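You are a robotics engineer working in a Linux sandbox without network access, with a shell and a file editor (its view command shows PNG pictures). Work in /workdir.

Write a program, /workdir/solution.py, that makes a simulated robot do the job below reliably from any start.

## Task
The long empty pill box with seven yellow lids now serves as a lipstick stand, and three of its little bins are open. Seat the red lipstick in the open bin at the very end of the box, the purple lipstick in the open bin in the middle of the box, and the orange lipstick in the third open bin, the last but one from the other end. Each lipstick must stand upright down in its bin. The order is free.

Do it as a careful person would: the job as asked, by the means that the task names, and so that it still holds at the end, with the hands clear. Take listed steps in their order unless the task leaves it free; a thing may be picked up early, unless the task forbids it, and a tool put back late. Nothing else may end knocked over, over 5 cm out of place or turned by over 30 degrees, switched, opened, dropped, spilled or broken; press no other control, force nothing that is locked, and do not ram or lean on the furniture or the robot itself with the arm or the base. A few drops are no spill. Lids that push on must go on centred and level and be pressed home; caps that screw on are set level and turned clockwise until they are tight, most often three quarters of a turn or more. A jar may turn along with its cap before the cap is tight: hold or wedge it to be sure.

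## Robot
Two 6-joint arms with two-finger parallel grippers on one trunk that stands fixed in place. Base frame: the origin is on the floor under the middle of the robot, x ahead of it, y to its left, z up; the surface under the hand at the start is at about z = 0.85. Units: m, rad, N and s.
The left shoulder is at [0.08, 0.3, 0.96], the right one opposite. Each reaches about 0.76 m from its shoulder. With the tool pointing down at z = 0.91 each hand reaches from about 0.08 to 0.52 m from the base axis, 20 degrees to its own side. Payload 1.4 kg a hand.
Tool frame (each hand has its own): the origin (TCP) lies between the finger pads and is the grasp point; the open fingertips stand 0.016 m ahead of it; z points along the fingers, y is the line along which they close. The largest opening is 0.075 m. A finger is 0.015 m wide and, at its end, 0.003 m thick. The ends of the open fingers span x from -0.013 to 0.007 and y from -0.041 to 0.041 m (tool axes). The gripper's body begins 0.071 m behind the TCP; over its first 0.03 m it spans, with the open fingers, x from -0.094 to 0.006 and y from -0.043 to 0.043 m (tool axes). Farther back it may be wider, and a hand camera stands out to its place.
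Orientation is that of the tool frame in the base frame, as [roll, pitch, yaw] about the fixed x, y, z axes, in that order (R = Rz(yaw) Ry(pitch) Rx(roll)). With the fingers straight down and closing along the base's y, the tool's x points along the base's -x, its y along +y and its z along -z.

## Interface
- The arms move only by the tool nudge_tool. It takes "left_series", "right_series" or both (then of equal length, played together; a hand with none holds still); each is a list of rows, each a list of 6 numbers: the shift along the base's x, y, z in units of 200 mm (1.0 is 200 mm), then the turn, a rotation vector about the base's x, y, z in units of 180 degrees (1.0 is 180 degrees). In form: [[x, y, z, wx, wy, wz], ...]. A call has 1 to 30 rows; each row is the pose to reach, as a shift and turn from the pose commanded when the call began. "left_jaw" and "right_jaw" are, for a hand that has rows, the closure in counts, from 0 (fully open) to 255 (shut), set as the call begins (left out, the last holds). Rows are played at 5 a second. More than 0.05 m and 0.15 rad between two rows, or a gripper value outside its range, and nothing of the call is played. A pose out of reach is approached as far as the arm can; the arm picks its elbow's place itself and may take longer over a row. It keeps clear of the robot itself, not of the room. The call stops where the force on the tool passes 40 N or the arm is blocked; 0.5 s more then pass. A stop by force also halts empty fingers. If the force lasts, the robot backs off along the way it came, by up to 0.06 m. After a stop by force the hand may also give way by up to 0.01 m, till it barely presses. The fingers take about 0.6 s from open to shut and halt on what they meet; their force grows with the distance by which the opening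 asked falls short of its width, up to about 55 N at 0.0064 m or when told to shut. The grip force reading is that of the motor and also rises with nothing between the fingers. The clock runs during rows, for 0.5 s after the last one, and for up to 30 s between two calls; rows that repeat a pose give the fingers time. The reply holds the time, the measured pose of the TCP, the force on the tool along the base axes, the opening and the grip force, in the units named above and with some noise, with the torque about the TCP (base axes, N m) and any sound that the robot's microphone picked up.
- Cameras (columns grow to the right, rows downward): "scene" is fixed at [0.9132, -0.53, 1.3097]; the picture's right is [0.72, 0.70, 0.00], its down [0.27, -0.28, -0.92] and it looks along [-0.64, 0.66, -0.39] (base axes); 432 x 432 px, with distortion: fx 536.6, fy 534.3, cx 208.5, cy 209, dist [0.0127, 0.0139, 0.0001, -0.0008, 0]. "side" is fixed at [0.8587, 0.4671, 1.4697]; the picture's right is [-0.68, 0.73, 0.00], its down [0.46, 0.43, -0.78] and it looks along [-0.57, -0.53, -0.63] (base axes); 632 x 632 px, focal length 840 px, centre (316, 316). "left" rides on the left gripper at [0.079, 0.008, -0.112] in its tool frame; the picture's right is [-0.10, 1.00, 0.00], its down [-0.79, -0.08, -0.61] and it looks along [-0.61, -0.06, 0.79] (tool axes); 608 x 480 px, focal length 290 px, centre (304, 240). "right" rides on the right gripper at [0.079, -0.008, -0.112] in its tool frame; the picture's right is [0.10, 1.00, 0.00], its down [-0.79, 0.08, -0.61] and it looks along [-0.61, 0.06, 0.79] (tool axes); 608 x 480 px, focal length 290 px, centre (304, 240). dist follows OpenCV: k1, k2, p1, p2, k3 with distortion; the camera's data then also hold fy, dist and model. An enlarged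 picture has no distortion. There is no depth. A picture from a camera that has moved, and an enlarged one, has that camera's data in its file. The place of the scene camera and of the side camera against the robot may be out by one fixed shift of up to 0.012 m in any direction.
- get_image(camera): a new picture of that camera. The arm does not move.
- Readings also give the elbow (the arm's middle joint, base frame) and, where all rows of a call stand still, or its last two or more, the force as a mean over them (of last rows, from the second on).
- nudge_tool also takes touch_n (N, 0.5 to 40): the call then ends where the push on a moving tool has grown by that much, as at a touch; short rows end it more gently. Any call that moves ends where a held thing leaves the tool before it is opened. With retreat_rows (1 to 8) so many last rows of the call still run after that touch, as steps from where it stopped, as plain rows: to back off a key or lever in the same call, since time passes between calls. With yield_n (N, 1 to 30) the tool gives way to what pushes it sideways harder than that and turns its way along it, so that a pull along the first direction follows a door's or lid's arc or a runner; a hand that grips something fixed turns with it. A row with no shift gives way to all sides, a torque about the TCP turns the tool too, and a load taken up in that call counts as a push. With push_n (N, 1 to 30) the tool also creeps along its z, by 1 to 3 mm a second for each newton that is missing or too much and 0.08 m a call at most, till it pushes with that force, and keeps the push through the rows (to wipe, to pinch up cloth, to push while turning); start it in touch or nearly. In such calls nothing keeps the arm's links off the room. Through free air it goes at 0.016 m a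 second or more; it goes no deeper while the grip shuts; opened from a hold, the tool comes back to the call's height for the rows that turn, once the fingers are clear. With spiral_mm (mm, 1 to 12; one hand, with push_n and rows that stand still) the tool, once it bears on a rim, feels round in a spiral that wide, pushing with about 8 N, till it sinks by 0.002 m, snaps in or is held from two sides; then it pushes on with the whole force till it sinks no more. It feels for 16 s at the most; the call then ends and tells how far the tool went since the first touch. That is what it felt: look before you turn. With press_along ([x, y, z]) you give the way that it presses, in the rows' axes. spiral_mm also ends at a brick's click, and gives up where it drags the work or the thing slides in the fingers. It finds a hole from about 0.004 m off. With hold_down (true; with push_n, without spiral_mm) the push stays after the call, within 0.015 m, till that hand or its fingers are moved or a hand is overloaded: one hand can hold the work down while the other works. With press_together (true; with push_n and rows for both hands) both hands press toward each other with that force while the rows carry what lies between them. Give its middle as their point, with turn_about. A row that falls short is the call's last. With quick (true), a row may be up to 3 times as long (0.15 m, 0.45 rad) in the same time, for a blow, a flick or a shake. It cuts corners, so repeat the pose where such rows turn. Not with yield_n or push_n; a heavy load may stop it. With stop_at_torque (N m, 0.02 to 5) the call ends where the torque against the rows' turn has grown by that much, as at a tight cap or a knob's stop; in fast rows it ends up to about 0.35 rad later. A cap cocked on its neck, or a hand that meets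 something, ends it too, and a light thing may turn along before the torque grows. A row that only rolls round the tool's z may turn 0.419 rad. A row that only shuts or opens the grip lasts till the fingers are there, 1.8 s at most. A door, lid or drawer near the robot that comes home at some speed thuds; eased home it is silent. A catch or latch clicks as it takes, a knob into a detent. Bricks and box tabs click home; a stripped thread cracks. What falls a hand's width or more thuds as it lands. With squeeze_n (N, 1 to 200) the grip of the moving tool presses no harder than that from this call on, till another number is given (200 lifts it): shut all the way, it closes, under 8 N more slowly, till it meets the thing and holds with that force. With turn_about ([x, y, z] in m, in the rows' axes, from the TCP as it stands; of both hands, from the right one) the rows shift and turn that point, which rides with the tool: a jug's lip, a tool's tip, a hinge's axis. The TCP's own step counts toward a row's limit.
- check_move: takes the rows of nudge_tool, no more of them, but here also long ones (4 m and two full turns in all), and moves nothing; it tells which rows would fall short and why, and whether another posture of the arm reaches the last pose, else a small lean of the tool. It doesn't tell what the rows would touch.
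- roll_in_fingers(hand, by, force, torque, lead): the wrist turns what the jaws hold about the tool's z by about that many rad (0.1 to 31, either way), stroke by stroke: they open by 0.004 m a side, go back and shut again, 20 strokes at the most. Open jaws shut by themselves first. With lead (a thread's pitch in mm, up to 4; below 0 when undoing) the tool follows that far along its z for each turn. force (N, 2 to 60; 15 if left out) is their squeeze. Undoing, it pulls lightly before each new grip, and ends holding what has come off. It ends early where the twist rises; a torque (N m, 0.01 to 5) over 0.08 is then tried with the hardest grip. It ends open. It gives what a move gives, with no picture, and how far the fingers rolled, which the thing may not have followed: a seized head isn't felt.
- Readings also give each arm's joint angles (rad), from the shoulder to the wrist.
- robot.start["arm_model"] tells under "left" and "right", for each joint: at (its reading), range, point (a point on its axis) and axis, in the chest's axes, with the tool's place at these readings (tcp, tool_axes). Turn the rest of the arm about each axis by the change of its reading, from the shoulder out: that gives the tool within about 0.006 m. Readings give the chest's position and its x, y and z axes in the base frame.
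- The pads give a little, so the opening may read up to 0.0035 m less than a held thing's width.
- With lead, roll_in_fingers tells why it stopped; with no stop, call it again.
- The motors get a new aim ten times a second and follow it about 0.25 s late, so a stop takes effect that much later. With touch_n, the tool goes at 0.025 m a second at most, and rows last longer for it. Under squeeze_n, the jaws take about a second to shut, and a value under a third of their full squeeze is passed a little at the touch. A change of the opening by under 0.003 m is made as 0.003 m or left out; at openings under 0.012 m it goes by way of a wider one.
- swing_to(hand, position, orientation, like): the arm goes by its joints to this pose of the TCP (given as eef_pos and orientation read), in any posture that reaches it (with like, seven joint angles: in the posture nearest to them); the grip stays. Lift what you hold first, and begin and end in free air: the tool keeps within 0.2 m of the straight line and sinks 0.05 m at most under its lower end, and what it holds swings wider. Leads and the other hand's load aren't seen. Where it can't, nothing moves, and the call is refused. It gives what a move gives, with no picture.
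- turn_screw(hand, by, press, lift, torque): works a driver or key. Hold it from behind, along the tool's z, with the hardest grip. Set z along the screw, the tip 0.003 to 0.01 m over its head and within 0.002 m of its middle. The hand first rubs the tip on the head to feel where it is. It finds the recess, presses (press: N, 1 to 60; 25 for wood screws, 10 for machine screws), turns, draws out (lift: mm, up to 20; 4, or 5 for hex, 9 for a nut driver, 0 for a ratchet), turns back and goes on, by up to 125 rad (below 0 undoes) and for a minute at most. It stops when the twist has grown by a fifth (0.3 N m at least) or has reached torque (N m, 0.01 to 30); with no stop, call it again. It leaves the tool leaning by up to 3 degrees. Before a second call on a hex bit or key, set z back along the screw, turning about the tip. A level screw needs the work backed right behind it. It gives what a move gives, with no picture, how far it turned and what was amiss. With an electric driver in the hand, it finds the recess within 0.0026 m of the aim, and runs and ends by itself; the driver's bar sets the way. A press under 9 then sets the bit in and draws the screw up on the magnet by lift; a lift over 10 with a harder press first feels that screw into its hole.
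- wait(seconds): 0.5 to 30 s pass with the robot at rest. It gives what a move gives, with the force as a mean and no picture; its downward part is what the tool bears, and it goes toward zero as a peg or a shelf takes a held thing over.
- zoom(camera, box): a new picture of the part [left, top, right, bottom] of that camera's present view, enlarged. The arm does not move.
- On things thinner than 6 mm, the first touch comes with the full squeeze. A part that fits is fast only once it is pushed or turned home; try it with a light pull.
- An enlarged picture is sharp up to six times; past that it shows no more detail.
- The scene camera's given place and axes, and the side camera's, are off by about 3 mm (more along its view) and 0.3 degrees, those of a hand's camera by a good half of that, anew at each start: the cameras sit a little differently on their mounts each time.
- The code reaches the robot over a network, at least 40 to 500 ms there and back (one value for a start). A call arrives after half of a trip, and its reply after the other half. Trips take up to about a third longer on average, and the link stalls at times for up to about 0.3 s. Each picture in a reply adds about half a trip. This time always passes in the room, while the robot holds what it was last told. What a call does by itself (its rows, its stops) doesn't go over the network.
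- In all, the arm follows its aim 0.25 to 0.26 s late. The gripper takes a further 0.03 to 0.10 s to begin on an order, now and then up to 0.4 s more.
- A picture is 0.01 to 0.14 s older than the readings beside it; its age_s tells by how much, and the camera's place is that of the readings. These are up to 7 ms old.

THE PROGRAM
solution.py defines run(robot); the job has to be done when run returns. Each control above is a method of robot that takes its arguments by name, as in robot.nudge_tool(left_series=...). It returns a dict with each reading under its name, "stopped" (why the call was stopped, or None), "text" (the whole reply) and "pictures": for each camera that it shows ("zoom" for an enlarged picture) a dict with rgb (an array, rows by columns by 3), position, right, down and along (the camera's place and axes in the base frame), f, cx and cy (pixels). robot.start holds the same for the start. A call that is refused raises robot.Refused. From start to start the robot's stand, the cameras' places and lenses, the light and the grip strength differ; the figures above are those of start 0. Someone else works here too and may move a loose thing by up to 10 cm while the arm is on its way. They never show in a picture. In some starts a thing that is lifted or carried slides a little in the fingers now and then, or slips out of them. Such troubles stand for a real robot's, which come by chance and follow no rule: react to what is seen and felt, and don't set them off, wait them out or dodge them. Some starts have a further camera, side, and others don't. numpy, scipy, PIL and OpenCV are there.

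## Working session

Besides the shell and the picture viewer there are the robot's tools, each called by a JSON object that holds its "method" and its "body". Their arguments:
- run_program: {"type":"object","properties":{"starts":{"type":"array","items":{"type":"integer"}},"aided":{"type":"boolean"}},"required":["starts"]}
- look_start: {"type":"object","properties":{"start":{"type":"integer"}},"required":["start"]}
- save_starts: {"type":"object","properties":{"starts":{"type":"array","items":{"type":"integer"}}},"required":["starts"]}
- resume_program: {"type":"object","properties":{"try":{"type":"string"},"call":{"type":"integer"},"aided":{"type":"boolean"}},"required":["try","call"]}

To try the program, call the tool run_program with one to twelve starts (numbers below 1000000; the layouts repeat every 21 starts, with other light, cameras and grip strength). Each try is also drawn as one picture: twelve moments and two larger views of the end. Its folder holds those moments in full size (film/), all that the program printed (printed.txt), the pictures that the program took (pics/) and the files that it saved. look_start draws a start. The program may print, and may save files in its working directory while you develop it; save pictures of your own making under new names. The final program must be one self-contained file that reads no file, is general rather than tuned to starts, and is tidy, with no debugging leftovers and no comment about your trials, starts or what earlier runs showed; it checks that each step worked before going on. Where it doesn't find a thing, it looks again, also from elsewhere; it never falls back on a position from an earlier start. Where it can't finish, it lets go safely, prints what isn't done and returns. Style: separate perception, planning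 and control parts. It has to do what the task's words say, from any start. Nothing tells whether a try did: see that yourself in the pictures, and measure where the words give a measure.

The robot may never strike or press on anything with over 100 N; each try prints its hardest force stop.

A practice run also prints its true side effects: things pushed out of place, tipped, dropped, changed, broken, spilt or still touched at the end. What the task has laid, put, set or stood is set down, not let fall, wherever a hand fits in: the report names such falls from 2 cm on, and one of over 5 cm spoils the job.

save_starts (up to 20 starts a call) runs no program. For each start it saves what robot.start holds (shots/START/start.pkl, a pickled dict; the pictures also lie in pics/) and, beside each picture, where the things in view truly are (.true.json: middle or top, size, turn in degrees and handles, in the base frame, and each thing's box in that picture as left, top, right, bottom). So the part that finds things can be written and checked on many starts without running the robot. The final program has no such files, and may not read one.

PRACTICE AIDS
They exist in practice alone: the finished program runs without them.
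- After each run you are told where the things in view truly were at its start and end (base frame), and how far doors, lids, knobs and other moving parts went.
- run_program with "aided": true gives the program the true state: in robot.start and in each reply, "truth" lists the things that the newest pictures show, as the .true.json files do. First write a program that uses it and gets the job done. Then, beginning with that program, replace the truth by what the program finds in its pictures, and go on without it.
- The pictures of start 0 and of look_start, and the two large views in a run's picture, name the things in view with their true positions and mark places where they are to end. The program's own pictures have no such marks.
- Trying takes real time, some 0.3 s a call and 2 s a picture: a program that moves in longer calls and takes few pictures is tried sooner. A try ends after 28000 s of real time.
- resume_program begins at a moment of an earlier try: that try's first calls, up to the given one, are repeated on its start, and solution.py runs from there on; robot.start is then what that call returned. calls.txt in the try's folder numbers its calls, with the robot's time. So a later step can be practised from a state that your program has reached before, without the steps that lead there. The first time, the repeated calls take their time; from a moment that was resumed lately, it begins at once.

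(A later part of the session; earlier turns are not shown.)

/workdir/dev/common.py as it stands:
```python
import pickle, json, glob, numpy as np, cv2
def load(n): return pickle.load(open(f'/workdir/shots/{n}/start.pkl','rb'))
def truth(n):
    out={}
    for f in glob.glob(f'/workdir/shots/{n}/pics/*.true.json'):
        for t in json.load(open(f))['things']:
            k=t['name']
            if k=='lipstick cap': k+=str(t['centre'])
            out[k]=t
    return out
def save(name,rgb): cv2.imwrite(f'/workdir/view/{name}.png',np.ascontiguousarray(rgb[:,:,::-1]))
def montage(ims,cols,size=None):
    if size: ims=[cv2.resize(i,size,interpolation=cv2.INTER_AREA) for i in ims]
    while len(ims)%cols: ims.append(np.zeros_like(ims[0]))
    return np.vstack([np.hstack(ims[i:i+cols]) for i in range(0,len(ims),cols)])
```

```bash
cd /workdir/dev; python3 -c "
from common import *
for n in range(40):
    s=load(n);t=truth(n)
    print(n,[(k,v.get('centre') or v.get('top'),v.get('yaw'),v.get('size')) for k,v in t.items() if ('cell of' in k or (k.endswith('box') and ' of ' not in k))])
print(set(k for n in range(40) for k in truth(n) if 'cap' not in k))
save('m_side',montage([load(n)['pictures']['side']['rgb'] for n in range(12)],4,(480,480)))
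save('m_scene',montage([load(n)['pictures']['scene']['rgb'] for n in range(12)],4))
" | cut -c1-420
```

```text
0 [('monday cell of the morning pill box', [0.58, 0.145, 0.853], -90.0, [0.029, 0.036]), ('thursday cell of the morning pill box', [0.58, 0.05, 0.853], -90.0, [0.029, 0.036]), ('saturday cell of the morning pill box', [0.58, -0.013, 0.853], -90.0, [0.029, 0.036]), ('morning pill box', [0.58, 0.05, 0.86], -90.0, [0.224, 0.04, 0.02])]
1 [('monday cell of the morning pill box', [0.63, 0.095, 0.853], -90.0, [0.029, 0.036]), ('thursday cell of the morning pill box', [0.63, 0.0, 0.853], -90.0, [0.029, 0.036]), ('saturday cell of the morning pill box', [0.63, -0.063, 0.853], -90.0, [0.029, 0.036])]
2 [('monday cell of the morning pill box', [0.58, 0.095, 0.853], -90.0, [0.029, 0.036]), ('thursday cell of the morning pill box', [0.58, 0.0, 0.853], -90.0, [0.029, 0.036]), ('saturday cell of the morning pill box', [0.58, -0.063, 0.853], -90.0, [0.029, 0.036])]
3 [('monday cell of the morning pill box', [0.58, 0.145, 0.853], -90.0, [0.029, 0.036]), ('thursday cell of the morning pill box', [0.58, 0.05, 0.853], -90.0, [0.029, 0.036]), ('saturday cell of the morning pill box', [0.58, -0.013, 0.853], -90.0, [0.029, 0.036])]
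4 [('monday cell of the morning pill box', [0.63, 0.095, 0.853], -90.0, [0.029, 0.036]), ('thursday cell of the morning pill box', [0.63, 0.0, 0.853], -90.0, [0.029, 0.036]), ('saturday cell of the morning pill box', [0.63, -0.063, 0.853], -90.0, [0.029, 0.036])]
5 [('monday cell of the morning pill box', [0.58, 0.095, 0.853], -90.0, [0.029, 0.036]), ('thursday cell of the morning pill box', [0.58, 0.0, 0.853], -90.0, [0.029, 0.036]), ('saturday cell of the morning pill box', [0.58, -0.063, 0.853], -90.0, [0.029, 0.036])]
6 [('monday cell of the morning pill box', [0.58, 0.145, 0.853], -90.0, [0.029, 0.036]), ('thursday cell of the morning pill box', [0.58, 0.05, 0.853], -90.0, [0.029, 0.036]), ('saturday cell of the morning pill box', [0.58, -0.013, 0.853], -90.0, [0.029, 0.036]), ('morning pill box', [0.58, 0.05, 0.86], -90.0, [0.224, 0.04, 0.02])]
7 [('monday cell of the morning pill box', [0.63, 0.095, 0.853], -90.0, [0.029, 0.036]), ('thursday cell of the morning pill box', [0.63, 0.0, 0.853], -90.0, [0.029, 0.036]), ('saturday cell of the morning pill box', [0.63, -0.063, 0.853], -90.0, [0.029, 0.036])]
8 [('monday cell of the morning pill box', [0.58, 0.095, 0.853], -90.0, [0.029, 0.036]), ('thursday cell of the morning pill box', [0.58, 0.0, 0.853], -90.0, [0.029, 0.036]), ('saturday cell of the morning pill box', [0.58, -0.063, 0.853], -90.0, [0.029, 0.036])]
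9 [('monday cell of the morning pill box', [0.58, 0.145, 0.853], -90.0, [0.029, 0.036]), ('thursday cell of the morning pill box', [0.58, 0.05, 0.853], -90.0, [0.029, 0.036]), ('saturday cell of the morning pill box', [0.58, -0.013, 0.853], -90.0, [0.029, 0.036])]
10 [('monday cell of the morning pill box', [0.63, 0.095, 0.853], -90.0, [0.029, 0.036]), ('thursday cell of the morning pill box', [0.63, 0.0, 0.853], -90.0, [0.029, 0.036]), ('saturday cell of the morning pill box', [0.63, -0.063, 0.853], -90.0, [0.029, 0.036])]
11 [('monday cell of the morning pill box', [0.58, 0.095, 0.853], -90.0, [0.029, 0.036]), ('thursday cell of the morning pill box', [0.58, 0.0, 0.853], -90.0, [0.029, 0.036]), ('saturday cell of the morning pill box', [0.58, -0.063, 0.853], -90.0, [0.029, 0.036])]
12 [('monday cell of the morning pill box', [0.58, 0.145, 0.853], -90.0, [0.029, 0.036]), ('thursday cell of the morning pill box', [0.58, 0.05, 0.853], -90.0, [0.029, 0.036]), ('saturday cell of the morning pill box', [0.58, -0.013, 0.853], -90.0, [0.029, 0.036])]
13 [('monday cell of the morning pill box', [0.63, 0.095, 0.853], -90.0, [0.029, 0.036]), ('thursday cell of the morning pill box', [0.63, 0.0, 0.853], -90.0, [0.029, 0.036]), ('saturday cell of the morning pill box', [0.63, -0.063, 0.853], -90.0, [0.029, 0.036])]
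14 [('monday cell of the morning pill box', [0.58, 0.095, 0.853], -90.0, [0.029, 0.036]), ('thursday cell of the morning pill box', [0.58, 0.0, 0.853], -90.0, [0.029, 0.036]), ('saturday cell of the morning pill box', [0.58, -0.063, 0.853], -90.0, [0.029, 0.036])]
15 [('monday cell of the morning pill box', [0.63, 0.095, 0.853], -90.0, [0.029, 0.036]), ('thursday cell of the morning pill box', [0.63, 0.0, 0.853], -90.0, [0.029, 0.036]), ('saturday cell of the morning pill box', [0.63, -0.063, 0.853], -90.0, [0.029, 0.036])]
16 [('monday cell of the morning pill box', [0.58, 0.095, 0.853], -90.0, [0.029, 0.036]), ('thursday cell of the morning pill box', [0.58, 0.0, 0.853], -90.0, [0.029, 0.036]), ('saturday cell of the morning pill box', [0.58, -0.063, 0.853], -90.0, [0.029, 0.036])]
17 [('monday cell of the morning pill box', [0.63, 0.095, 0.853], -90.0, [0.029, 0.036]), ('thursday cell of the morning pill box', [0.63, 0.0, 0.853], -90.0, [0.029, 0.036]), ('saturday cell of the morning pill box', [0.63, -0.063, 0.853], -90.0, [0.029, 0.036])]
18 [('monday cell of the morning pill box', [0.58, 0.095, 0.853], -90.0, [0.029, 0.036]), ('thursday cell of the morning pill box', [0.58, 0.0, 0.853], -90.0, [0.029, 0.036]), ('saturday cell of the morning pill box', [0.58, -0.063, 0.853], -90.0, [0.029, 0.036])]
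19 [('monday cell of the morning pill box', [0.58, 0.095, 0.853], -90.0, [0.029, 0.036]), ('thursday cell of the morning pill box', [0.58, 0.0, 0.853], -90.0, [0.029, 0.036]), ('saturday cell of the morning pill box', [0.58, -0.063, 0.853], -90.0, [0.029, 0.036])]
20 [('monday cell of the morning pill box', [0.58, 0.095, 0.853], -90.0, [0.029, 0.036]), ('thursday cell of the morning pill box', [0.58, 0.0, 0.853], -90.0, [0.029, 0.036]), ('saturday cell of the morning pill box', [0.58, -0.063, 0.853], -90.0, [0.029, 0.036])]
21 [('monday cell of the morning pill box', [0.58, 0.145, 0.853], -90.0, [0.029, 0.036]), ('thursday cell of the morning pill box', [0.58, 0.05, 0.853], -90.0, [0.029, 0.036]), ('saturday cell of the morning pill box', [0.58, -0.013, 0.853], -90.0, [0.029, 0.036])]
22 [('monday cell of the morning pill box', [0.63, 0.095, 0.853], -90.0, [0.029, 0.036]), ('thursday cell of the morning pill box', [0.63, 0.0, 0.853], -90.0, [0.029, 0.036]), ('saturday cell of the morning pill box', [0.63, -0.063, 0.853], -90.0, [0.029, 0.036])]
23 [('monday cell of the morning pill box', [0.58, 0.095, 0.853], -90.0, [0.029, 0.036]), ('thursday cell of the morning pill box', [0.58, 0.0, 0.853], -90.0, [0.029, 0.036]), ('saturday cell of the morning pill box', [0.58, -0.063, 0.853], -90.0, [0.029, 0.036])]
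24 [('monday cell of the morning pill box', [0.58, 0.145, 0.853], -90.0, [0.029, 0.036]), ('thursday cell of the morning pill box', [0.58, 0.05, 0.853], -90.0, [0.029, 0.036]), ('saturday cell of the morning pill box', [0.58, -0.013, 0.853], -90.0, [0.029, 0.036])]
25 [('monday cell of the morning pill box', [0.63, 0.095, 0.853], -90.0, [0.029, 0.036]), ('thursday cell of the morning pill box', [0.63, 0.0, 0.853], -90.0, [0.029, 0.036]), ('saturday cell of the morning pill box', [0.63, -0.063, 0.853], -90.0, [0.029, 0.036])]
26 [('monday cell of the morning pill box', [0.58, 0.095, 0.853], -90.0, [0.029, 0.036]), ('thursday cell of the morning pill box', [0.58, 0.0, 0.853], -90.0, [0.029, 0.036]), ('saturday cell of the morning pill box', [0.58, -0.063, 0.853], -90.0, [0.029, 0.036])]
27 [('monday cell of the morning pill box', [0.58, 0.145, 0.853], -90.0, [0.029, 0.036]), ('thursday cell of the morning pill box', [0.58, 0.05, 0.853], -90.0, [0.029, 0.036]), ('saturday cell of the morning pill box', [0.58, -0.013, 0.853], -90.0, [0.029, 0.036])]
28 [('monday cell of the morning pill box', [0.63, 0.095, 0.853], -90.0, [0.029, 0.036]), ('thursday cell of the morning pill box', [0.63, 0.0, 0.853], -90.0, [0.029, 0.036]), ('saturday cell of the morning pill box', [0.63, -0.063, 0.853], -90.0, [0.029, 0.036])]
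29 [('monday cell of the morning pill box', [0.58, 0.095, 0.853], -90.0, [0.029, 0.036]), ('thursday cell of the morning pill box', [0.58, 0.0, 0.853], -90.0, [0.029, 0.036]), ('saturday cell of the morning pill box', [0.58, -0.063, 0.853], -90.0, [0.029, 0.036])]
30 [('monday cell of the morning pill box', [0.58, 0.145, 0.853], -90.0, [0.029, 0.036]), ('thursday cell of the morning pill box', [0.58, 0.05, 0.853], -90.0, [0.029, 0.036]), ('saturday cell of the morning pill box', [0.58, -0.013, 0.853], -90.0, [0.029, 0.036]), ('morning pill box', [0.58, 0.05, 0.86], -90.0, [0.224, 0.04, 0.02])]
31 [('monday cell of the morning pill box', [0.63, 0.095, 0.853], -90.0, [0.029, 0.036]), ('thursday cell of the morning pill box', [0.63, 0.0, 0.853], -90.0, [0.029, 0.036]), ('saturday cell of the morning pill box', [0.63, -0.063, 0.853], -90.0, [0.029, 0.036])]
32 [('monday cell of the morning pill box', [0.58, 0.095, 0.853], -90.0, [0.029, 0.036]), ('thursday cell of the morning pill box', [0.58, 0.0, 0.853], -90.0, [0.029, 0.036]), ('saturday cell of the morning pill box', [0.58, -0.063, 0.853], -90.0, [0.029, 0.036])]
33 [('monday cell of the morning pill box', [0.58, 0.145, 0.853], -90.0, [0.029, 0.036]), ('thursday cell of the morning pill box', [0.58, 0.05, 0.853], -90.0, [0.029, 0.036]), ('saturday cell of the morning pill box', [0.58, -0.013, 0.853], -90.0, [0.029, 0.036])]
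34 [('monday cell of the morning pill box', [0.63, 0.095, 0.853], -90.0, [0.029, 0.036]), ('thursday cell of the morning pill box', [0.63, 0.0, 0.853], -90.0, [0.029, 0.036]), ('saturday cell of the morning pill box', [0.63, -0.063, 0.853], -90.0, [0.029, 0.036])]
35 [('monday cell of the morning pill box', [0.58, 0.095, 0.853], -90.0, [0.029, 0.036]), ('thursday cell of the morning pill box', [0.58, 0.0, 0.853], -90.0, [0.029, 0.036]), ('saturday cell of the morning pill box', [0.58, -0.063, 0.853], -90.0, [0.029, 0.036])]
36 [('monday cell of the morning pill box', [0.63, 0.095, 0.853], -90.0, [0.029, 0.036]), ('thursday cell of the morning pill box', [0.63, 0.0, 0.853], -90.0, [0.029, 0.036]), ('saturday cell of the morning pill box', [0.63, -0.063, 0.853], -90.0, [0.029, 0.036])]
37 [('monday cell of the morning pill box', [0.58, 0.095, 0.853], -90.0, [0.029, 0.036]), ('thursday cell of the morning pill box', [0.58, 0.0, 0.853], -90.0, [0.029, 0.036]), ('saturday cell of the morning pill box', [0.58, -0.063, 0.853], -90.0, [0.029, 0.036])]
38 [('monday cell of the morning pill box', [0.63, 0.095, 0.853], -90.0, [0.029, 0.036]), ('thursday cell of the morning pill box', [0.63, 0.0, 0.853], -90.0, [0.029, 0.036]), ('saturday cell of the morning pill box', [0.63, -0.063, 0.853], -90.0, [0.029, 0.036])]
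39 [('monday cell of the morning pill box', [0.58, 0.095, 0.853], -90.0, [0.029, 0.036]), ('thursday cell of the morning pill box', [0.58, 0.0, 0.853], -90.0, [0.029, 0.036]), ('saturday cell of the morning pill box', [0.58, -0.063, 0.853], -90.0, [0.029, 0.036])]
{'monday lid of the evening pill box', 'purple lipstick', 'morning pill box', 'tuesday lid of the evening pill box', 'thursday cell of the morning pill box', 'saturday cell of the morning pill box', 'orange lipstick', 'sunday lid of the morning pill box', 'cuticle pusher', 'tongue cleaner', 'oils drawer', 'red lipstick', 'monday cell of the morning pill box', 'tuesday lid of the morning pill box', 'calcium tablet', '
```

View /workdir/view/m_side.png

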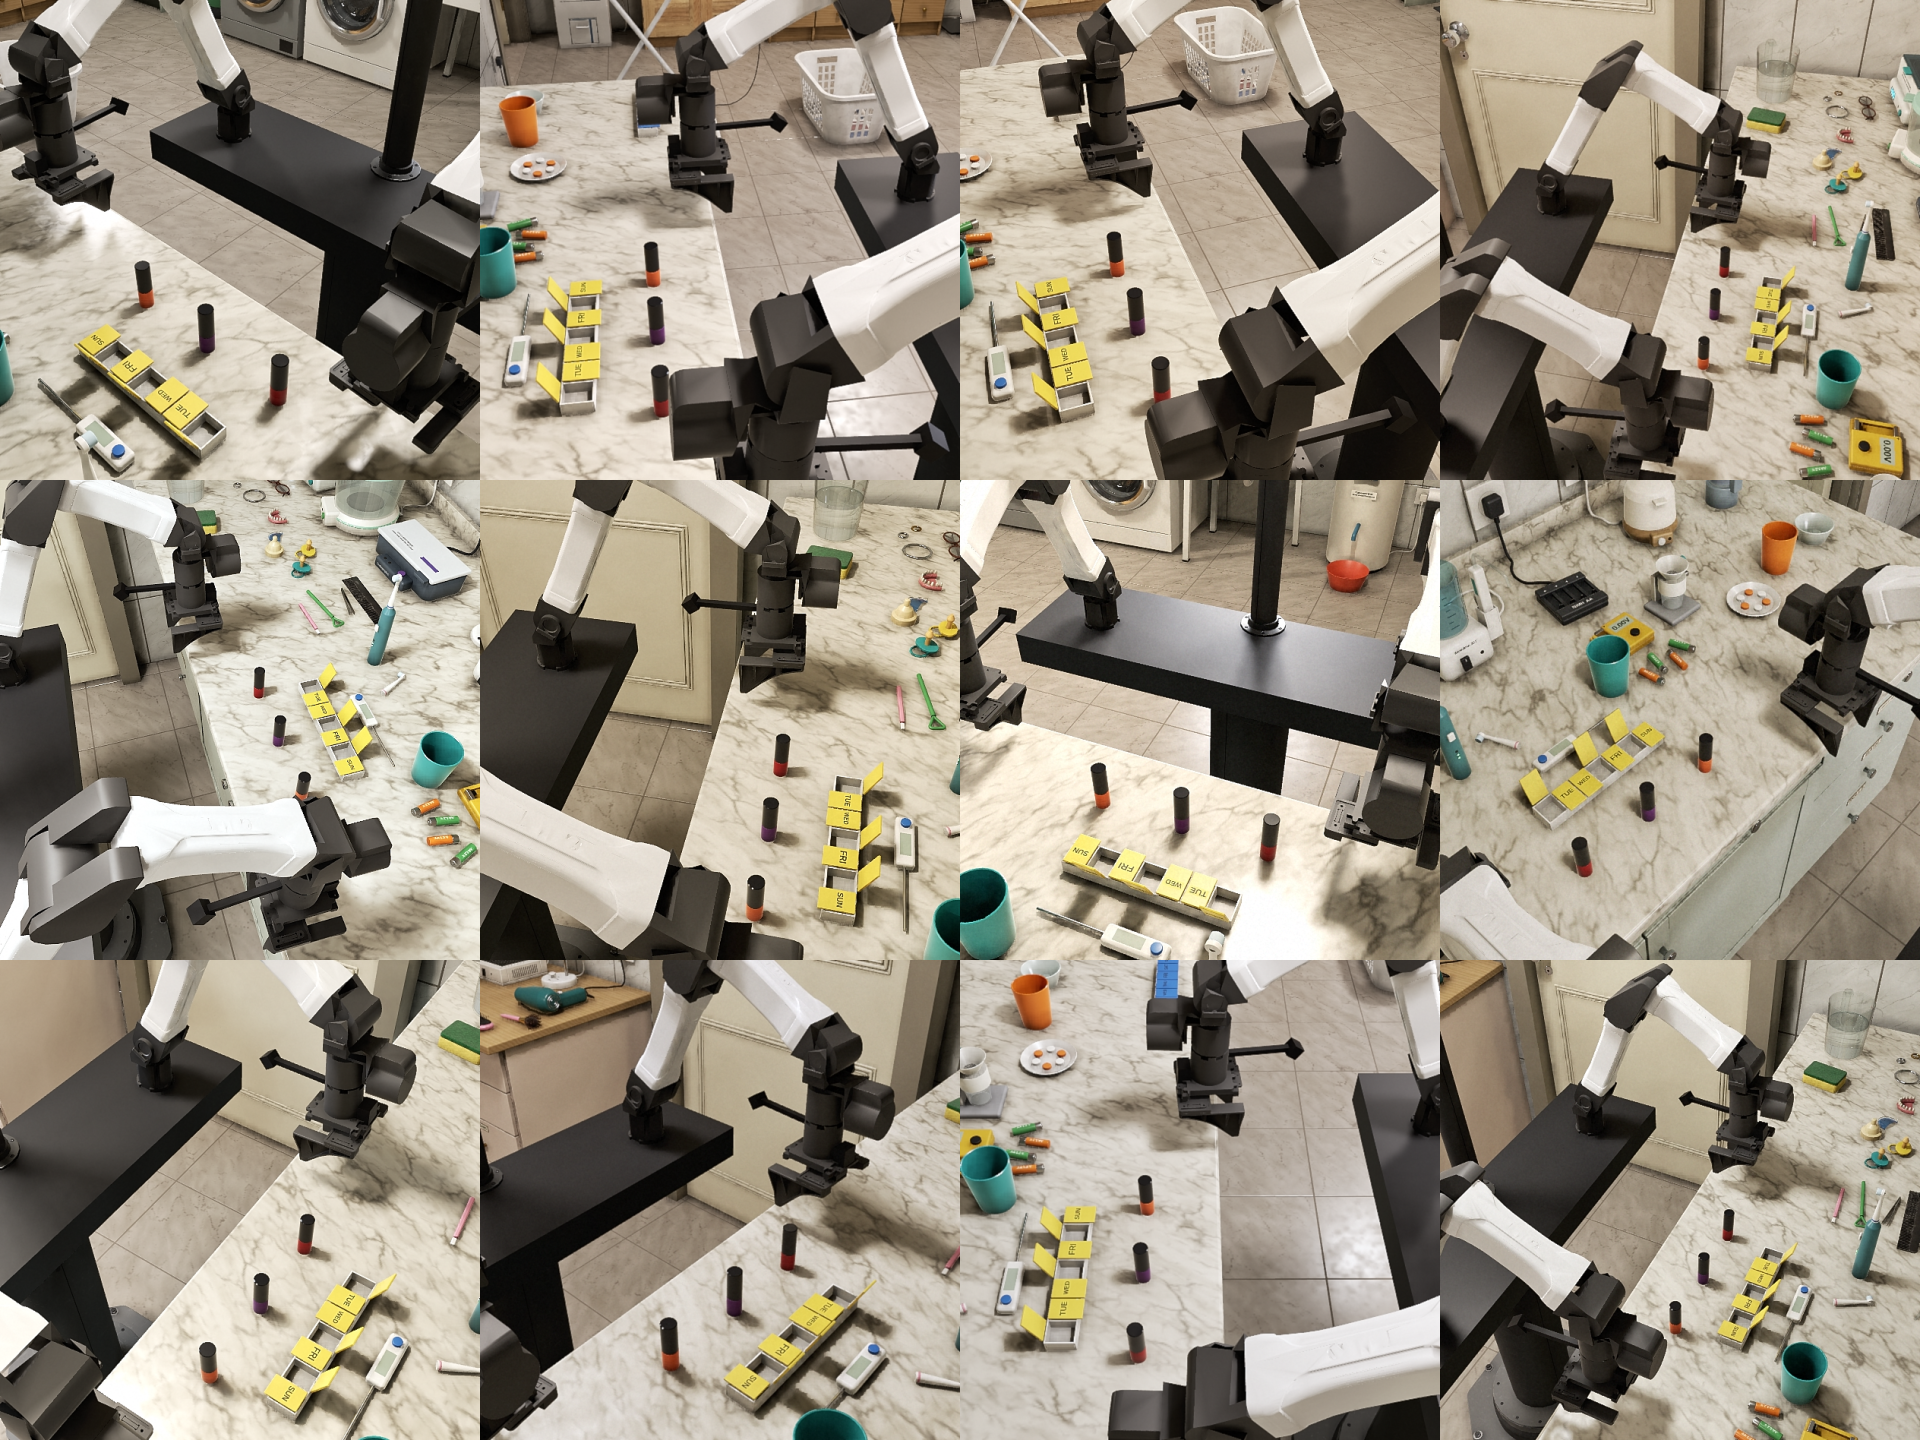

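View /workdir/view/m_scene.png

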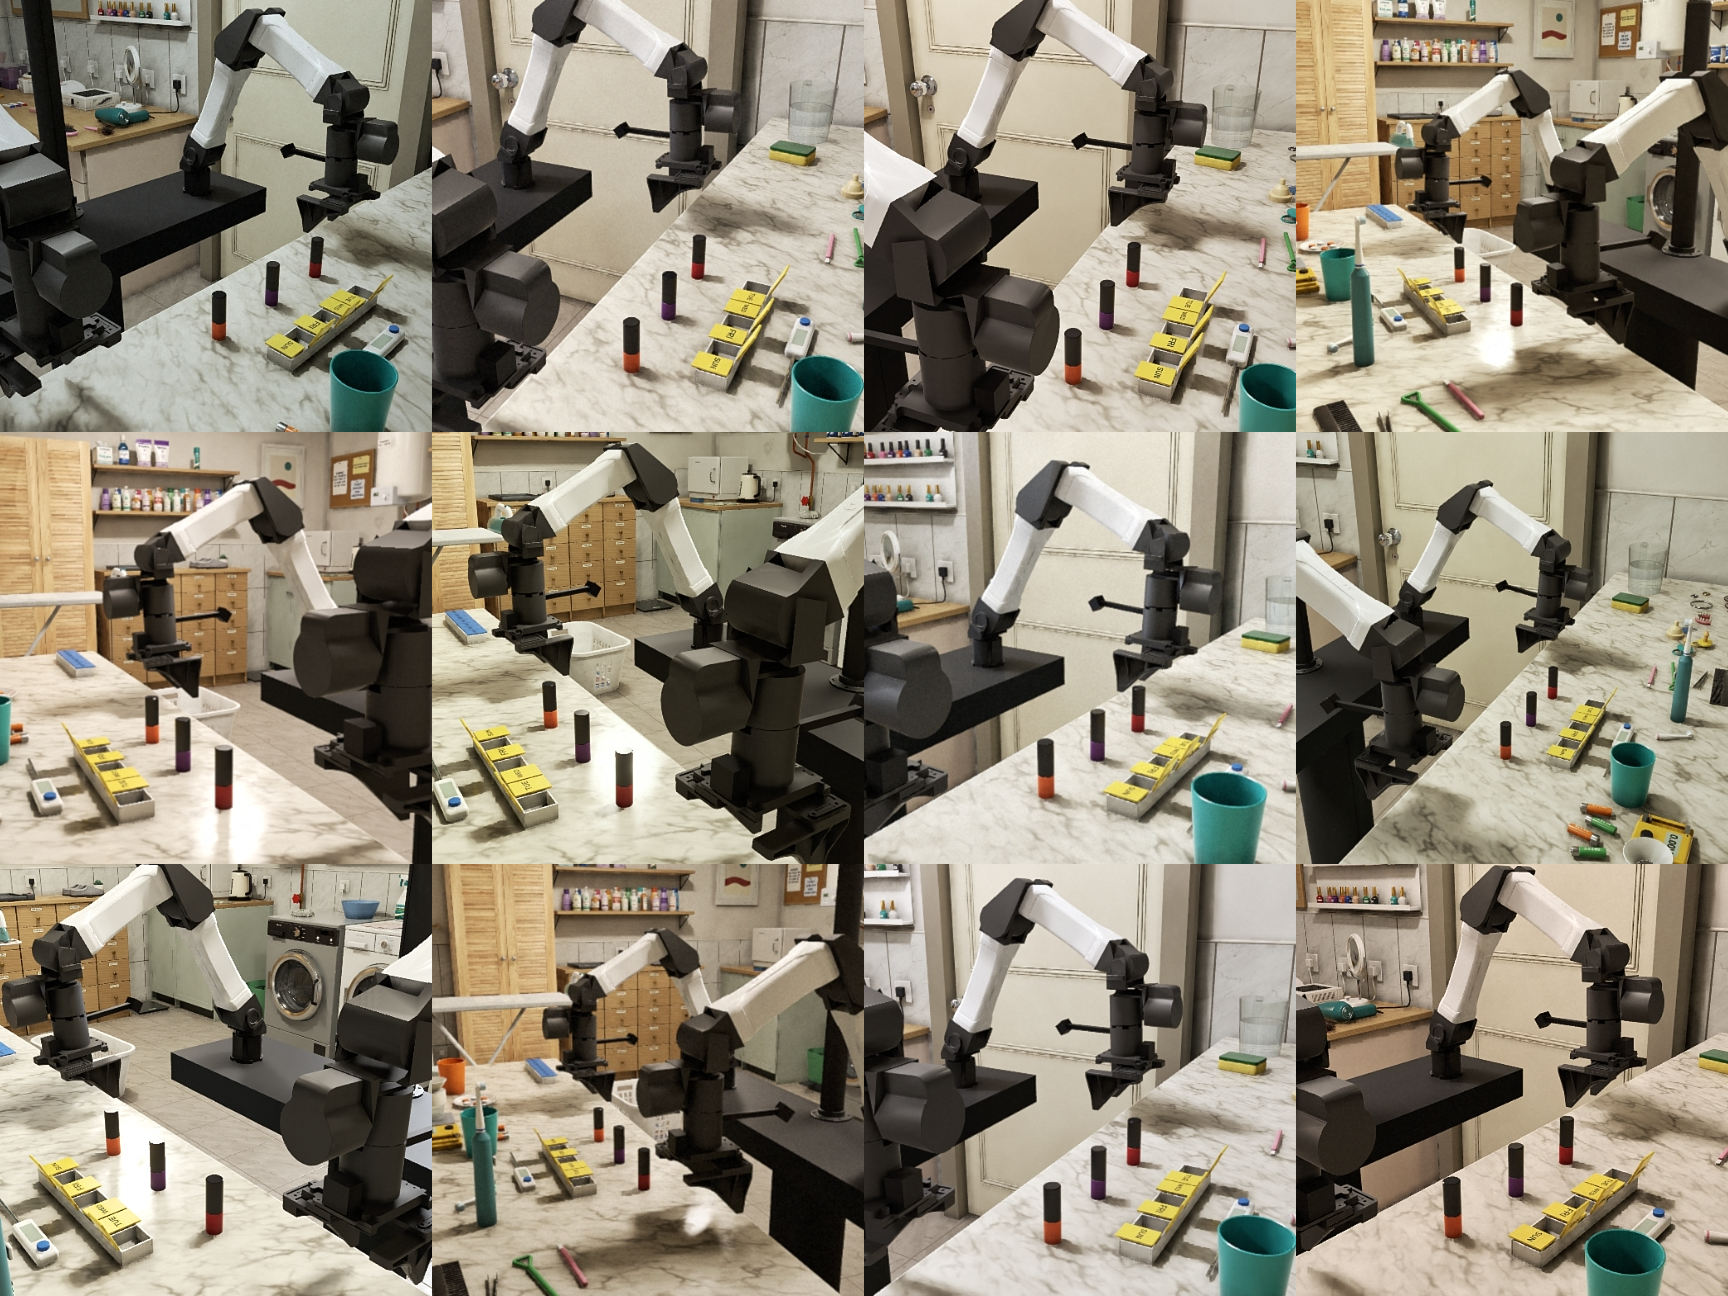

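```bash
cd /workdir/dev; cat > kin0.py <<'E'
from common import *
from scipy.spatial.transform import Rotation as Rot
from scipy.optimize import least_squares
s=load(0)
def fk(m,q):
    R=np.eye(3);p=np.zeros(3)
    for i in range(7):
        a=np.array(m['axis'][i]);
        if not a.any(): continue
        a=a/np.linalg.norm(a);c=np.array(m['point'][i])
        Ri=Rot.from_rotvec(a*(q[i]-m['at'][i])).as_matrix()
        p=p+R@(c-Ri@c);R=R@Ri
    return p+R@np.array(m['tcp'])+[0,0,.96], R@np.array(m['tool_axes']).T
def tool(th,az):
    th,az=np.radians([th,az])
    z=np.array([np.sin(th)*np.cos(az),np.sin(th)*np.sin(az),-np.cos(th)]);y=np.array([-np.sin(az),np.cos(az),0])
    return np.column_stack([np.cross(y,z),y,z])
def ik(m,p,R):
    idx=[0,1,3,4,5,6];r=np.array(m['range'])[idx]
    def f(x):
        q=np.zeros(7);q[idx]=x;pp,RR=fk(m,q)
        return np.r_[pp-p,.2*Rot.from_matrix(RR@R.T).as_rotvec()]
    o=least_squares(f,np.array(m['at'])[idx],bounds=(r[:,0],r[:,1]))
    return o.x,np.linalg.norm(o.fun)
if __name__=='__main__':
  m=s['arm_model']['left']
  for P in [(.63,0,.91),(.63,.095,.91),(.58,0,.91),(.58,.145,.91),(.48,0,.905),(.48,.17,.905),(.63,-.063,.91),(.68,0,.91)]:
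    for az in (0,-15,-28):
        print(P,az,[ (th,np.round(x[2],2).item() if e<1e-4 else None) for th in (35,40,45,50,55,60,65) for x,e in [ik(m,np.array(P),tool(th,az))]])
  print(ik(m,np.array((.63,0,.91)),tool(55,-20)))
  print(ik(m,np.array((.42,0.12,.91)),tool(55,-20)))
E
python3 kin0.py
```

```text
(0.63, 0, 0.91) 0 [(35, None), (40, None), (45, None), (50, 0.63), (55, 0.89), (60, 1.07), (65, 1.21)]
(0.63, 0, 0.91) -15 [(35, None), (40, None), (45, 0.51), (50, 0.85), (55, 1.06), (60, 1.22), (65, 1.35)]
(0.63, 0, 0.91) -28 [(35, None), (40, None), (45, 0.59), (50, 0.9), (55, 1.1), (60, 1.26), (65, 1.38)]
(0.63, 0.095, 0.91) 0 [(35, None), (40, 0.75), (45, 0.99), (50, 1.17), (55, 1.32), (60, 1.45), (65, 1.56)]
(0.63, 0.095, 0.91) -15 [(35, 0.43), (40, 0.84), (45, 1.07), (50, 1.25), (55, 1.39), (60, 1.52), (65, 1.62)]
(0.63, 0.095, 0.91) -28 [(35, 0.4), (40, 0.83), (45, 1.06), (50, 1.24), (55, 1.38), (60, 1.51), (65, 1.61)]
(0.58, 0, 0.91) 0 [(35, None), (40, 0.67), (45, 0.93), (50, 1.11), (55, 1.26), (60, 1.39), (65, 1.49)]
(0.58, 0, 0.91) -15 [(35, 0.5), (40, 0.86), (45, 1.08), (50, 1.25), (55, 1.39), (60, 1.51), (65, 1.62)]
(0.58, 0, 0.91) -28 [(35, 0.59), (40, 0.91), (45, 1.12), (50, 1.29), (55, 1.43), (60, 1.55), (65, 1.66)]
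(0.58, 0.145, 0.91) 0 [(35, 1.19), (40, 1.35), (45, 1.49), (50, 1.62), (55, 1.73), (60, 1.83), (65, 1.92)]
(0.58, 0.145, 0.91) -15 [(35, 1.23), (40, 1.39), (45, 1.53), (50, 1.66), (55, 1.77), (60, 1.87), (65, 1.96)]
(0.58, 0.145, 0.91) -28 [(35, 1.21), (40, 1.37), (45, 1.51), (50, 1.64), (55, 1.75), (60, 1.85), (65, 1.94)]
(0.48, 0, 0.905) 0 [(35, 1.28), (40, 1.41), (45, 1.52), (50, 1.63), (55, 1.73), (60, 1.82), (65, 1.9)]
(0.48, 0, 0.905) -15 [(35, 1.38), (40, 1.51), (45, 1.64), (50, 1.75), (55, 1.85), (60, 1.95), (65, 2.03)]
(0.48, 0, 0.905) -28 [(35, 1.42), (40, 1.56), (45, 1.69), (50, 1.8), (55, 1.91), (60, 2.0), (65, 2.09)]
(0.48, 0.17, 0.905) 0 [(35, 1.82), (40, 1.93), (45, 2.03), (50, 2.13), (55, 2.22), (60, 2.31), (65, 2.39)]
(0.48, 0.17, 0.905) -15 [(35, 1.84), (40, 1.96), (45, 2.06), (50, 2.16), (55, 2.26), (60, 2.35), (65, 2.43)]
(0.48, 0.17, 0.905) -28 [(35, 1.83), (40, 1.94), (45, 2.05), (50, 2.15), (55, 2.24), (60, 2.33), (65, 2.41)]
(0.63, -0.063, 0.91) 0 [(35, None), (40, None), (45, None), (50, None), (55, None), (60, 0.54), (65, 0.81)]
(0.63, -0.063, 0.91) -15 [(35, None), (40, None), (45, None), (50, None), (55, 0.61), (60, 0.88), (65, 1.05)]
(0.63, -0.063, 0.91) -28 [(35, None), (40, None), (45, None), (50, None), (55, 0.74), (60, 0.97), (65, 1.13)]
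(0.68, 0, 0.91) 0 [(35, None), (40, None), (45, None), (50, None), (55, None), (60, 0.48), (65, 0.79)]
(0.68, 0, 0.91) -15 [(35, None), (40, None), (45, None), (50, None), (55, 0.36), (60, 0.78), (65, 0.98)]
(0.68, 0, 0.91) -28 [(35, None), (40, None), (45, None), (50, None), (55, 0.48), (60, 0.82), (65, 1.01)]
(array([0.51260331, 0.8905507 , 1.08674295, 0.21062201, 1.70458077,
       0.09426338]), np.float64(6.946976692595003e-10))
(array([ 0.50714305,  0.00836428,  2.38990381, -0.21077025,  1.70012721,
        0.09107661]), np.float64(4.3299039919746856e-11))
```

```bash
cd /workdir; cat > solution.py <<'E'
import numpy as np, pickle
from scipy.spatial.transform import Rotation as Rot
def tool(th,az):
    th,az=np.radians([th,az])
    z=np.array([np.sin(th)*np.cos(az),np.sin(th)*np.sin(az),-np.cos(th)]);y=np.array([-np.sin(az),np.cos(az),0])
    return np.column_stack([np.cross(y,z),y,z])
class Arm:
    def __init__(s,robot,side):
        s.r=robot;s.side=side;s.read(robot.start);s.cp=s.p.copy();s.cR=s.R.copy()
    def read(s,o):
        s.o=o;s.p=np.array(o[s.side+'_eef_pos']);s.R=Rot.from_euler('xyz',o[s.side+'_orientation']).as_matrix()
    def step(s,dp,dr,v=.02,hold=1,**kw):
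        n=int(max(1,np.ceil(max(np.linalg.norm(dp)/v,np.linalg.norm(dr)/.1))))
        rows=[list(map(float,np.r_[dp/.2,dr/np.pi]*min(1,(i+1)/n))) for i in range(n+hold)]
        o=s.r.nudge_tool(**{s.side+'_series':rows},**kw);s.read(o)
        s.cp=s.cp+dp;s.cR=Rot.from_rotvec(dr).as_matrix()@s.cR
        print(o['time'],'dp',np.round(dp*1e3,1),'p',s.p,'lag',np.round((s.cp-s.p)*1e3,1),np.round(np.degrees(Rot.from_matrix(s.cR@s.R.T).as_rotvec()),1),'F',o[s.side+'_force'],o[s.side+'_opening'],o[s.side+'_grasp_force'],o['stopped'],list(o['pictures']))
        return o
    def go(s,p,R,n=2,**kw):
        for i in range(n):
            s.step(np.array(p)-s.p,Rot.from_matrix(R@s.R.T).as_rotvec(),**kw)
def proj(pic,P):
    d=np.array(P)-pic['position'];z=d@pic['along']
    return np.array([pic['cx']+pic['f']*(d@pic['right'])/z,pic['cy']+pic['f']*(d@pic['down'])/z])
def run(robot):
    T={t['name']:t for t in robot.start['truth']} if isinstance(robot.start['truth'],list) else robot.start['truth']
    print(T.keys())
    c=np.array(T['thursday cell of the morning pill box']['top'])
    def zo(cam,P,h):
        u=proj(robot.start['pictures'][cam],P)
        o=robot.zoom(camera=cam,box=[int(u[0]-h),int(u[1]-h),int(u[0]+h),int(u[1]+h)])
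        print({k:(v if k!='rgb' else v.shape) for k,v in o['pictures']['zoom'].items()}, list(o))
    for cam in ('side','scene'):
        zo(cam,c+[0,0,.02],110); zo(cam,c+[0,.08,.02],50);zo(cam,c+[0,-.07,.02],50); zo(cam,T['purple lipstick']['centre'],40)
    a=Arm(robot,'left')
    L=np.array(T['red lipstick']['centre']);L[2]=.903
    R=tool(52,-15)
    a.go(a.p+[0,0,.12],a.R,1)
    a.go(L-R[:,2]*.09+[0,0,.02],R,3)
    print(a.o['text'])
    robot.get_image(camera='left');robot.get_image(camera='scene');robot.get_image(camera='side')
    a.go(L-R[:,2]*.05,R,3)
    robot.get_image(camera='left')
    o=robot.zoom(camera='left',box=[154,90,454,390]);print(o['pictures']['zoom']['rgb'].shape)
    a.go(L,R,3,v=.01)
    robot.get_image(camera='left');zo('side',L,60);zo('scene',L,60)
    a.step(np.zeros(3),np.zeros(3),hold=7,left_jaw=255,squeeze_n=12)
    robot.get_image(camera='left');zo('side',L,60);zo('scene',L,60)
    a.go(L+[0,0,.045],R,2,v=.01)
    robot.get_image(camera='left');zo('side',L,60);zo('scene',L,60)
    B=np.array(T['monday cell of the morning pill box']['top']);B[2]=.903+.04
    a.go(B,R,3)
    robot.get_image(camera='left');zo('side',B-[0,0,.04],60);zo('scene',B-[0,0,.04],60)
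    for d in ([0,1,0],[0,1,0],[0,1,0],[0,1,0],[0,-1,0],[0,-1,0],[0,-2,0],[0,-2,0],[0,-2,0],[1,0,0],[2,0,0],[2,0,0],[-2,0,0],[-2,0,0],[-2,0,0],[-2,0,0],[0,0,2],[0,0,2],[0,0,2],[0,0,-2],[0,0,-2],[0,0,-2],[0,0,-2]):
        a.step(np.array(d)*1e-3,np.zeros(3))
    robot.get_image(camera='left')
E
```

```text
(no output)
```

{"method": "run_program", "body": {"starts": [5], "aided": true}}

```text
start 5: the program crashed; ended at 2 s after 5 calls; force stops 0; side effects: none; picture: runs/003_start5/film.png
truly, at the start (base frame, m): red lipstick middle [0.48, 0.12, 0.882], turned -90.0 degrees; monday cell of the morning pill box top [0.58, 0.095, 0.853], turned -90.0 degrees; purple lipstick middle [0.48, 0.0, 0.882], turned -90.0 degrees; thursday cell of the morning pill box top [0.58, 0.0, 0.853], turned -90.0 degrees; orange lipstick middle [0.48, -0.12, 0.882], turned -90.0 degrees; saturday cell of the morning pill box top [0.58, -0.063, 0.853], turned -90.0 degrees; lipstick cap middle [0.48, 0.12, 0.899], turned -90.0 degrees; lipstick cap middle [0.48, -0.12, 0.899], turned -90.0 degrees; oils drawer middle [0.571, 0.314, 0.716], slid to 0.0 (shut 0.0, open 0.312); cuticle pusher middle [0.655, 0.298, 0.854], turned -86.0 degrees; sunday lid of the morning pill box middle [0.577, -0.095, 0.872], turned to -0.0 degrees (shut 0.0, open 115.0); rechargeable battery middle [0.672, -0.259, 0.857], turned 80.0 degrees; battery drawer middle [0.571, -0.164, 0.716], slid to 0.0 (shut 0.0, open 0.312); rechargeable battery middle [0.672, -0.199, 0.857], turned -82.0 degrees; monday lid of the morning pill box middle [0.611, 0.095, 0.892], turned to 115.0 degrees (shut 0.0, open 115.0); tuesday lid of the morning pill box middle [0.577, 0.064, 0.872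], turned to -0.0 degrees (shut 0.0, open 115.0)
truly, at the end (base frame, m): red lipstick middle [0.48, 0.12, 0.882], turned -90.0 degrees; monday cell of the morning pill box top [0.58, 0.095, 0.853], turned -90.0 degrees; purple lipstick middle [0.48, 0.0, 0.882], turned -90.0 degrees; thursday cell of the morning pill box top [0.58, 0.0, 0.853], turned -90.0 degrees; orange lipstick middle [0.48, -0.12, 0.882], turned -90.0 degrees; saturday cell of the morning pill box top [0.58, -0.063, 0.853], turned -90.0 degrees; lipstick cap middle [0.48, 0.12, 0.899], turned -90.0 degrees; lipstick cap middle [0.48, -0.12, 0.899], turned -90.0 degrees; oils drawer middle [0.571, 0.314, 0.716], slid to 0.0 (shut 0.0, open 0.312); cuticle pusher middle [0.655, 0.298, 0.854], turned -86.0 degrees; sunday lid of the morning pill box middle [0.577, -0.095, 0.872], turned to -0.0 degrees (shut 0.0, open 115.0); rechargeable battery middle [0.672, -0.259, 0.857], turned 80.0 degrees; battery drawer middle [0.571, -0.164, 0.716], slid to 0.0 (shut 0.0, open 0.312); rechargeable battery middle [0.672, -0.199, 0.857], turned -82.0 degrees; monday lid of the morning pill box middle [0.611, 0.095, 0.892], turned to 115.0 degrees (shut 0.0, open 115.0); tuesday lid of the morning pill box middle [0.577, 0.064, 0.872], turned to -0.0 degrees (shut 0.0, open 115.0)
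truly, parts that move: oils drawer slides from 0 (shut) to 312 (open) mm: 0 at the start, 0 to 0 on the way, 0 at the end; sunday lid of the morning pill box turns from 0 (shut) to 115 (open) degrees: -0 at the start, -0 to -0 on the way, -0 at the end; battery drawer slides from 0 (shut) to 312 (open) mm: 0 at the start, 0 to 0 on the way, 0 at the end; monday lid of the morning pill box turns from 0 (shut) to 115 (open) degrees: 115 at the start, 115 to 115 on the way, 115 at the end; tuesday lid of the morning pill box turns from 0 (shut) to 115 (open) degrees: -0 at the start, -0 to -0 on the way, -0 at the end
hursday cell of the morning pill box', 'orange lipstick', 'saturday cell of the morning pill box', 'lipstick cap', 'oils drawer', 'cuticle pusher', 'sunday lid of the morning pill box', 'rechargeable battery', 'battery drawer', 'monday lid of the morning pill box', 'tuesday lid of the morning pill box'])
{'position': array([ 0.5238, -0.5497,  1.5728]), 'right': array([0.9804, 0.197 , 0.    ]), 'down': array([ 0.1347, -0.6705, -0.7295]), 'along': array([-0.1437,  0.7152, -0.6839]), 'f': 2494.1, 'cx': -155.1, 'cy': -114.9, 'age_s': 0.108, 'rgb': (632, 632, 3)} ['stopped', 'text', '2.87 times; it has an f, cx and cy of its own', 'truth', 'pictures']
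{'position': array([ 0.5238, -0.5497,  1.5728]), 'right': array([0.9804, 0.197 , 0.    ]), 'down': array([ 0.1347, -0.6705, -0.7295]), 'along': array([-0.1437,  0.7152, -0.6839]), 'f': 5487.0, 'cx': -745.8, 'cy': -252.8, 'age_s': 0.127, 'rgb': (632, 632, 3)} ['stopped', 'text', '6.32 times; it has an f, cx and cy of its own', 'truth', 'pictures']
{'position': array([ 0.5238, -0.5497,  1.5728]), 'right': array([0.9804, 0.197 , 0.    ]), 'down': array([ 0.1347, -0.6705, -0.7295]), 'along': array([-0.1437,  0.7152, -0.6839]), 'f': 5487.0, 'cx': -688.9, 'cy': -1004.9, 'age_s': 0.119, 'rgb': (632, 632, 3)} ['stopped', 'text', '6.32 times; it has an f, cx and cy of its own', 'truth', 'pictures']
{'position': array([ 0.5238, -0.5497,  1.5728]), 'right': array([0.9804, 0.197 , 0.    ]), 'down': array([ 0.1347, -0.6705, -0.7295]), 'along': array([-0.1437,  0.7152, -0.6839]), 'f': 6858.8, 'cx': -197.5, 'cy': -695.2, 'age_s': 0.124, 'rgb': (632, 632, 3)} ['stopped', 'text', '7.90 times; it has an f, cx and cy of its own', 'truth', 'pictures']
Traceback (most recent call last):
  File "solution.py", line 34, in run
    zo(cam,c+[0,0,.02],110); zo(cam,c+[0,.08,.02],50);zo(cam,c+[0,-.07,.02],50); zo(cam,T['purple lipstick']['centre'],40)
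    ~~^^^^^^^^^^^^^^^^^^^^^
  File "solution.py", line 31, in zo
    o=robot.zoom(camera=cam,box=[int(u[0]-h),int(u[1]-h),int(u[0]+h),int(u[1]+h)])
Refused: -31 is not a number from 0 to 432
```

```bash
cd /workdir; python3 - <<'E'
s=open('solution.py').read()
s=s.replace("        o=robot.zoom(camera=cam,box=[int(u[0]-h)","        u=np.clip(u,h,robot.start['pictures'][cam]['rgb'].shape[0]-h)\n        o=robot.zoom(camera=cam,box=[int(u[0]-h)")
s=s.replace("        print({k:(v if k!='rgb' else v.shape) for k,v in o['pictures']['zoom'].items()}, list(o))\n","").replace("    print(T.keys())\n","")
open('solution.py','w').write(s)
E
```

```text
(no output)
```

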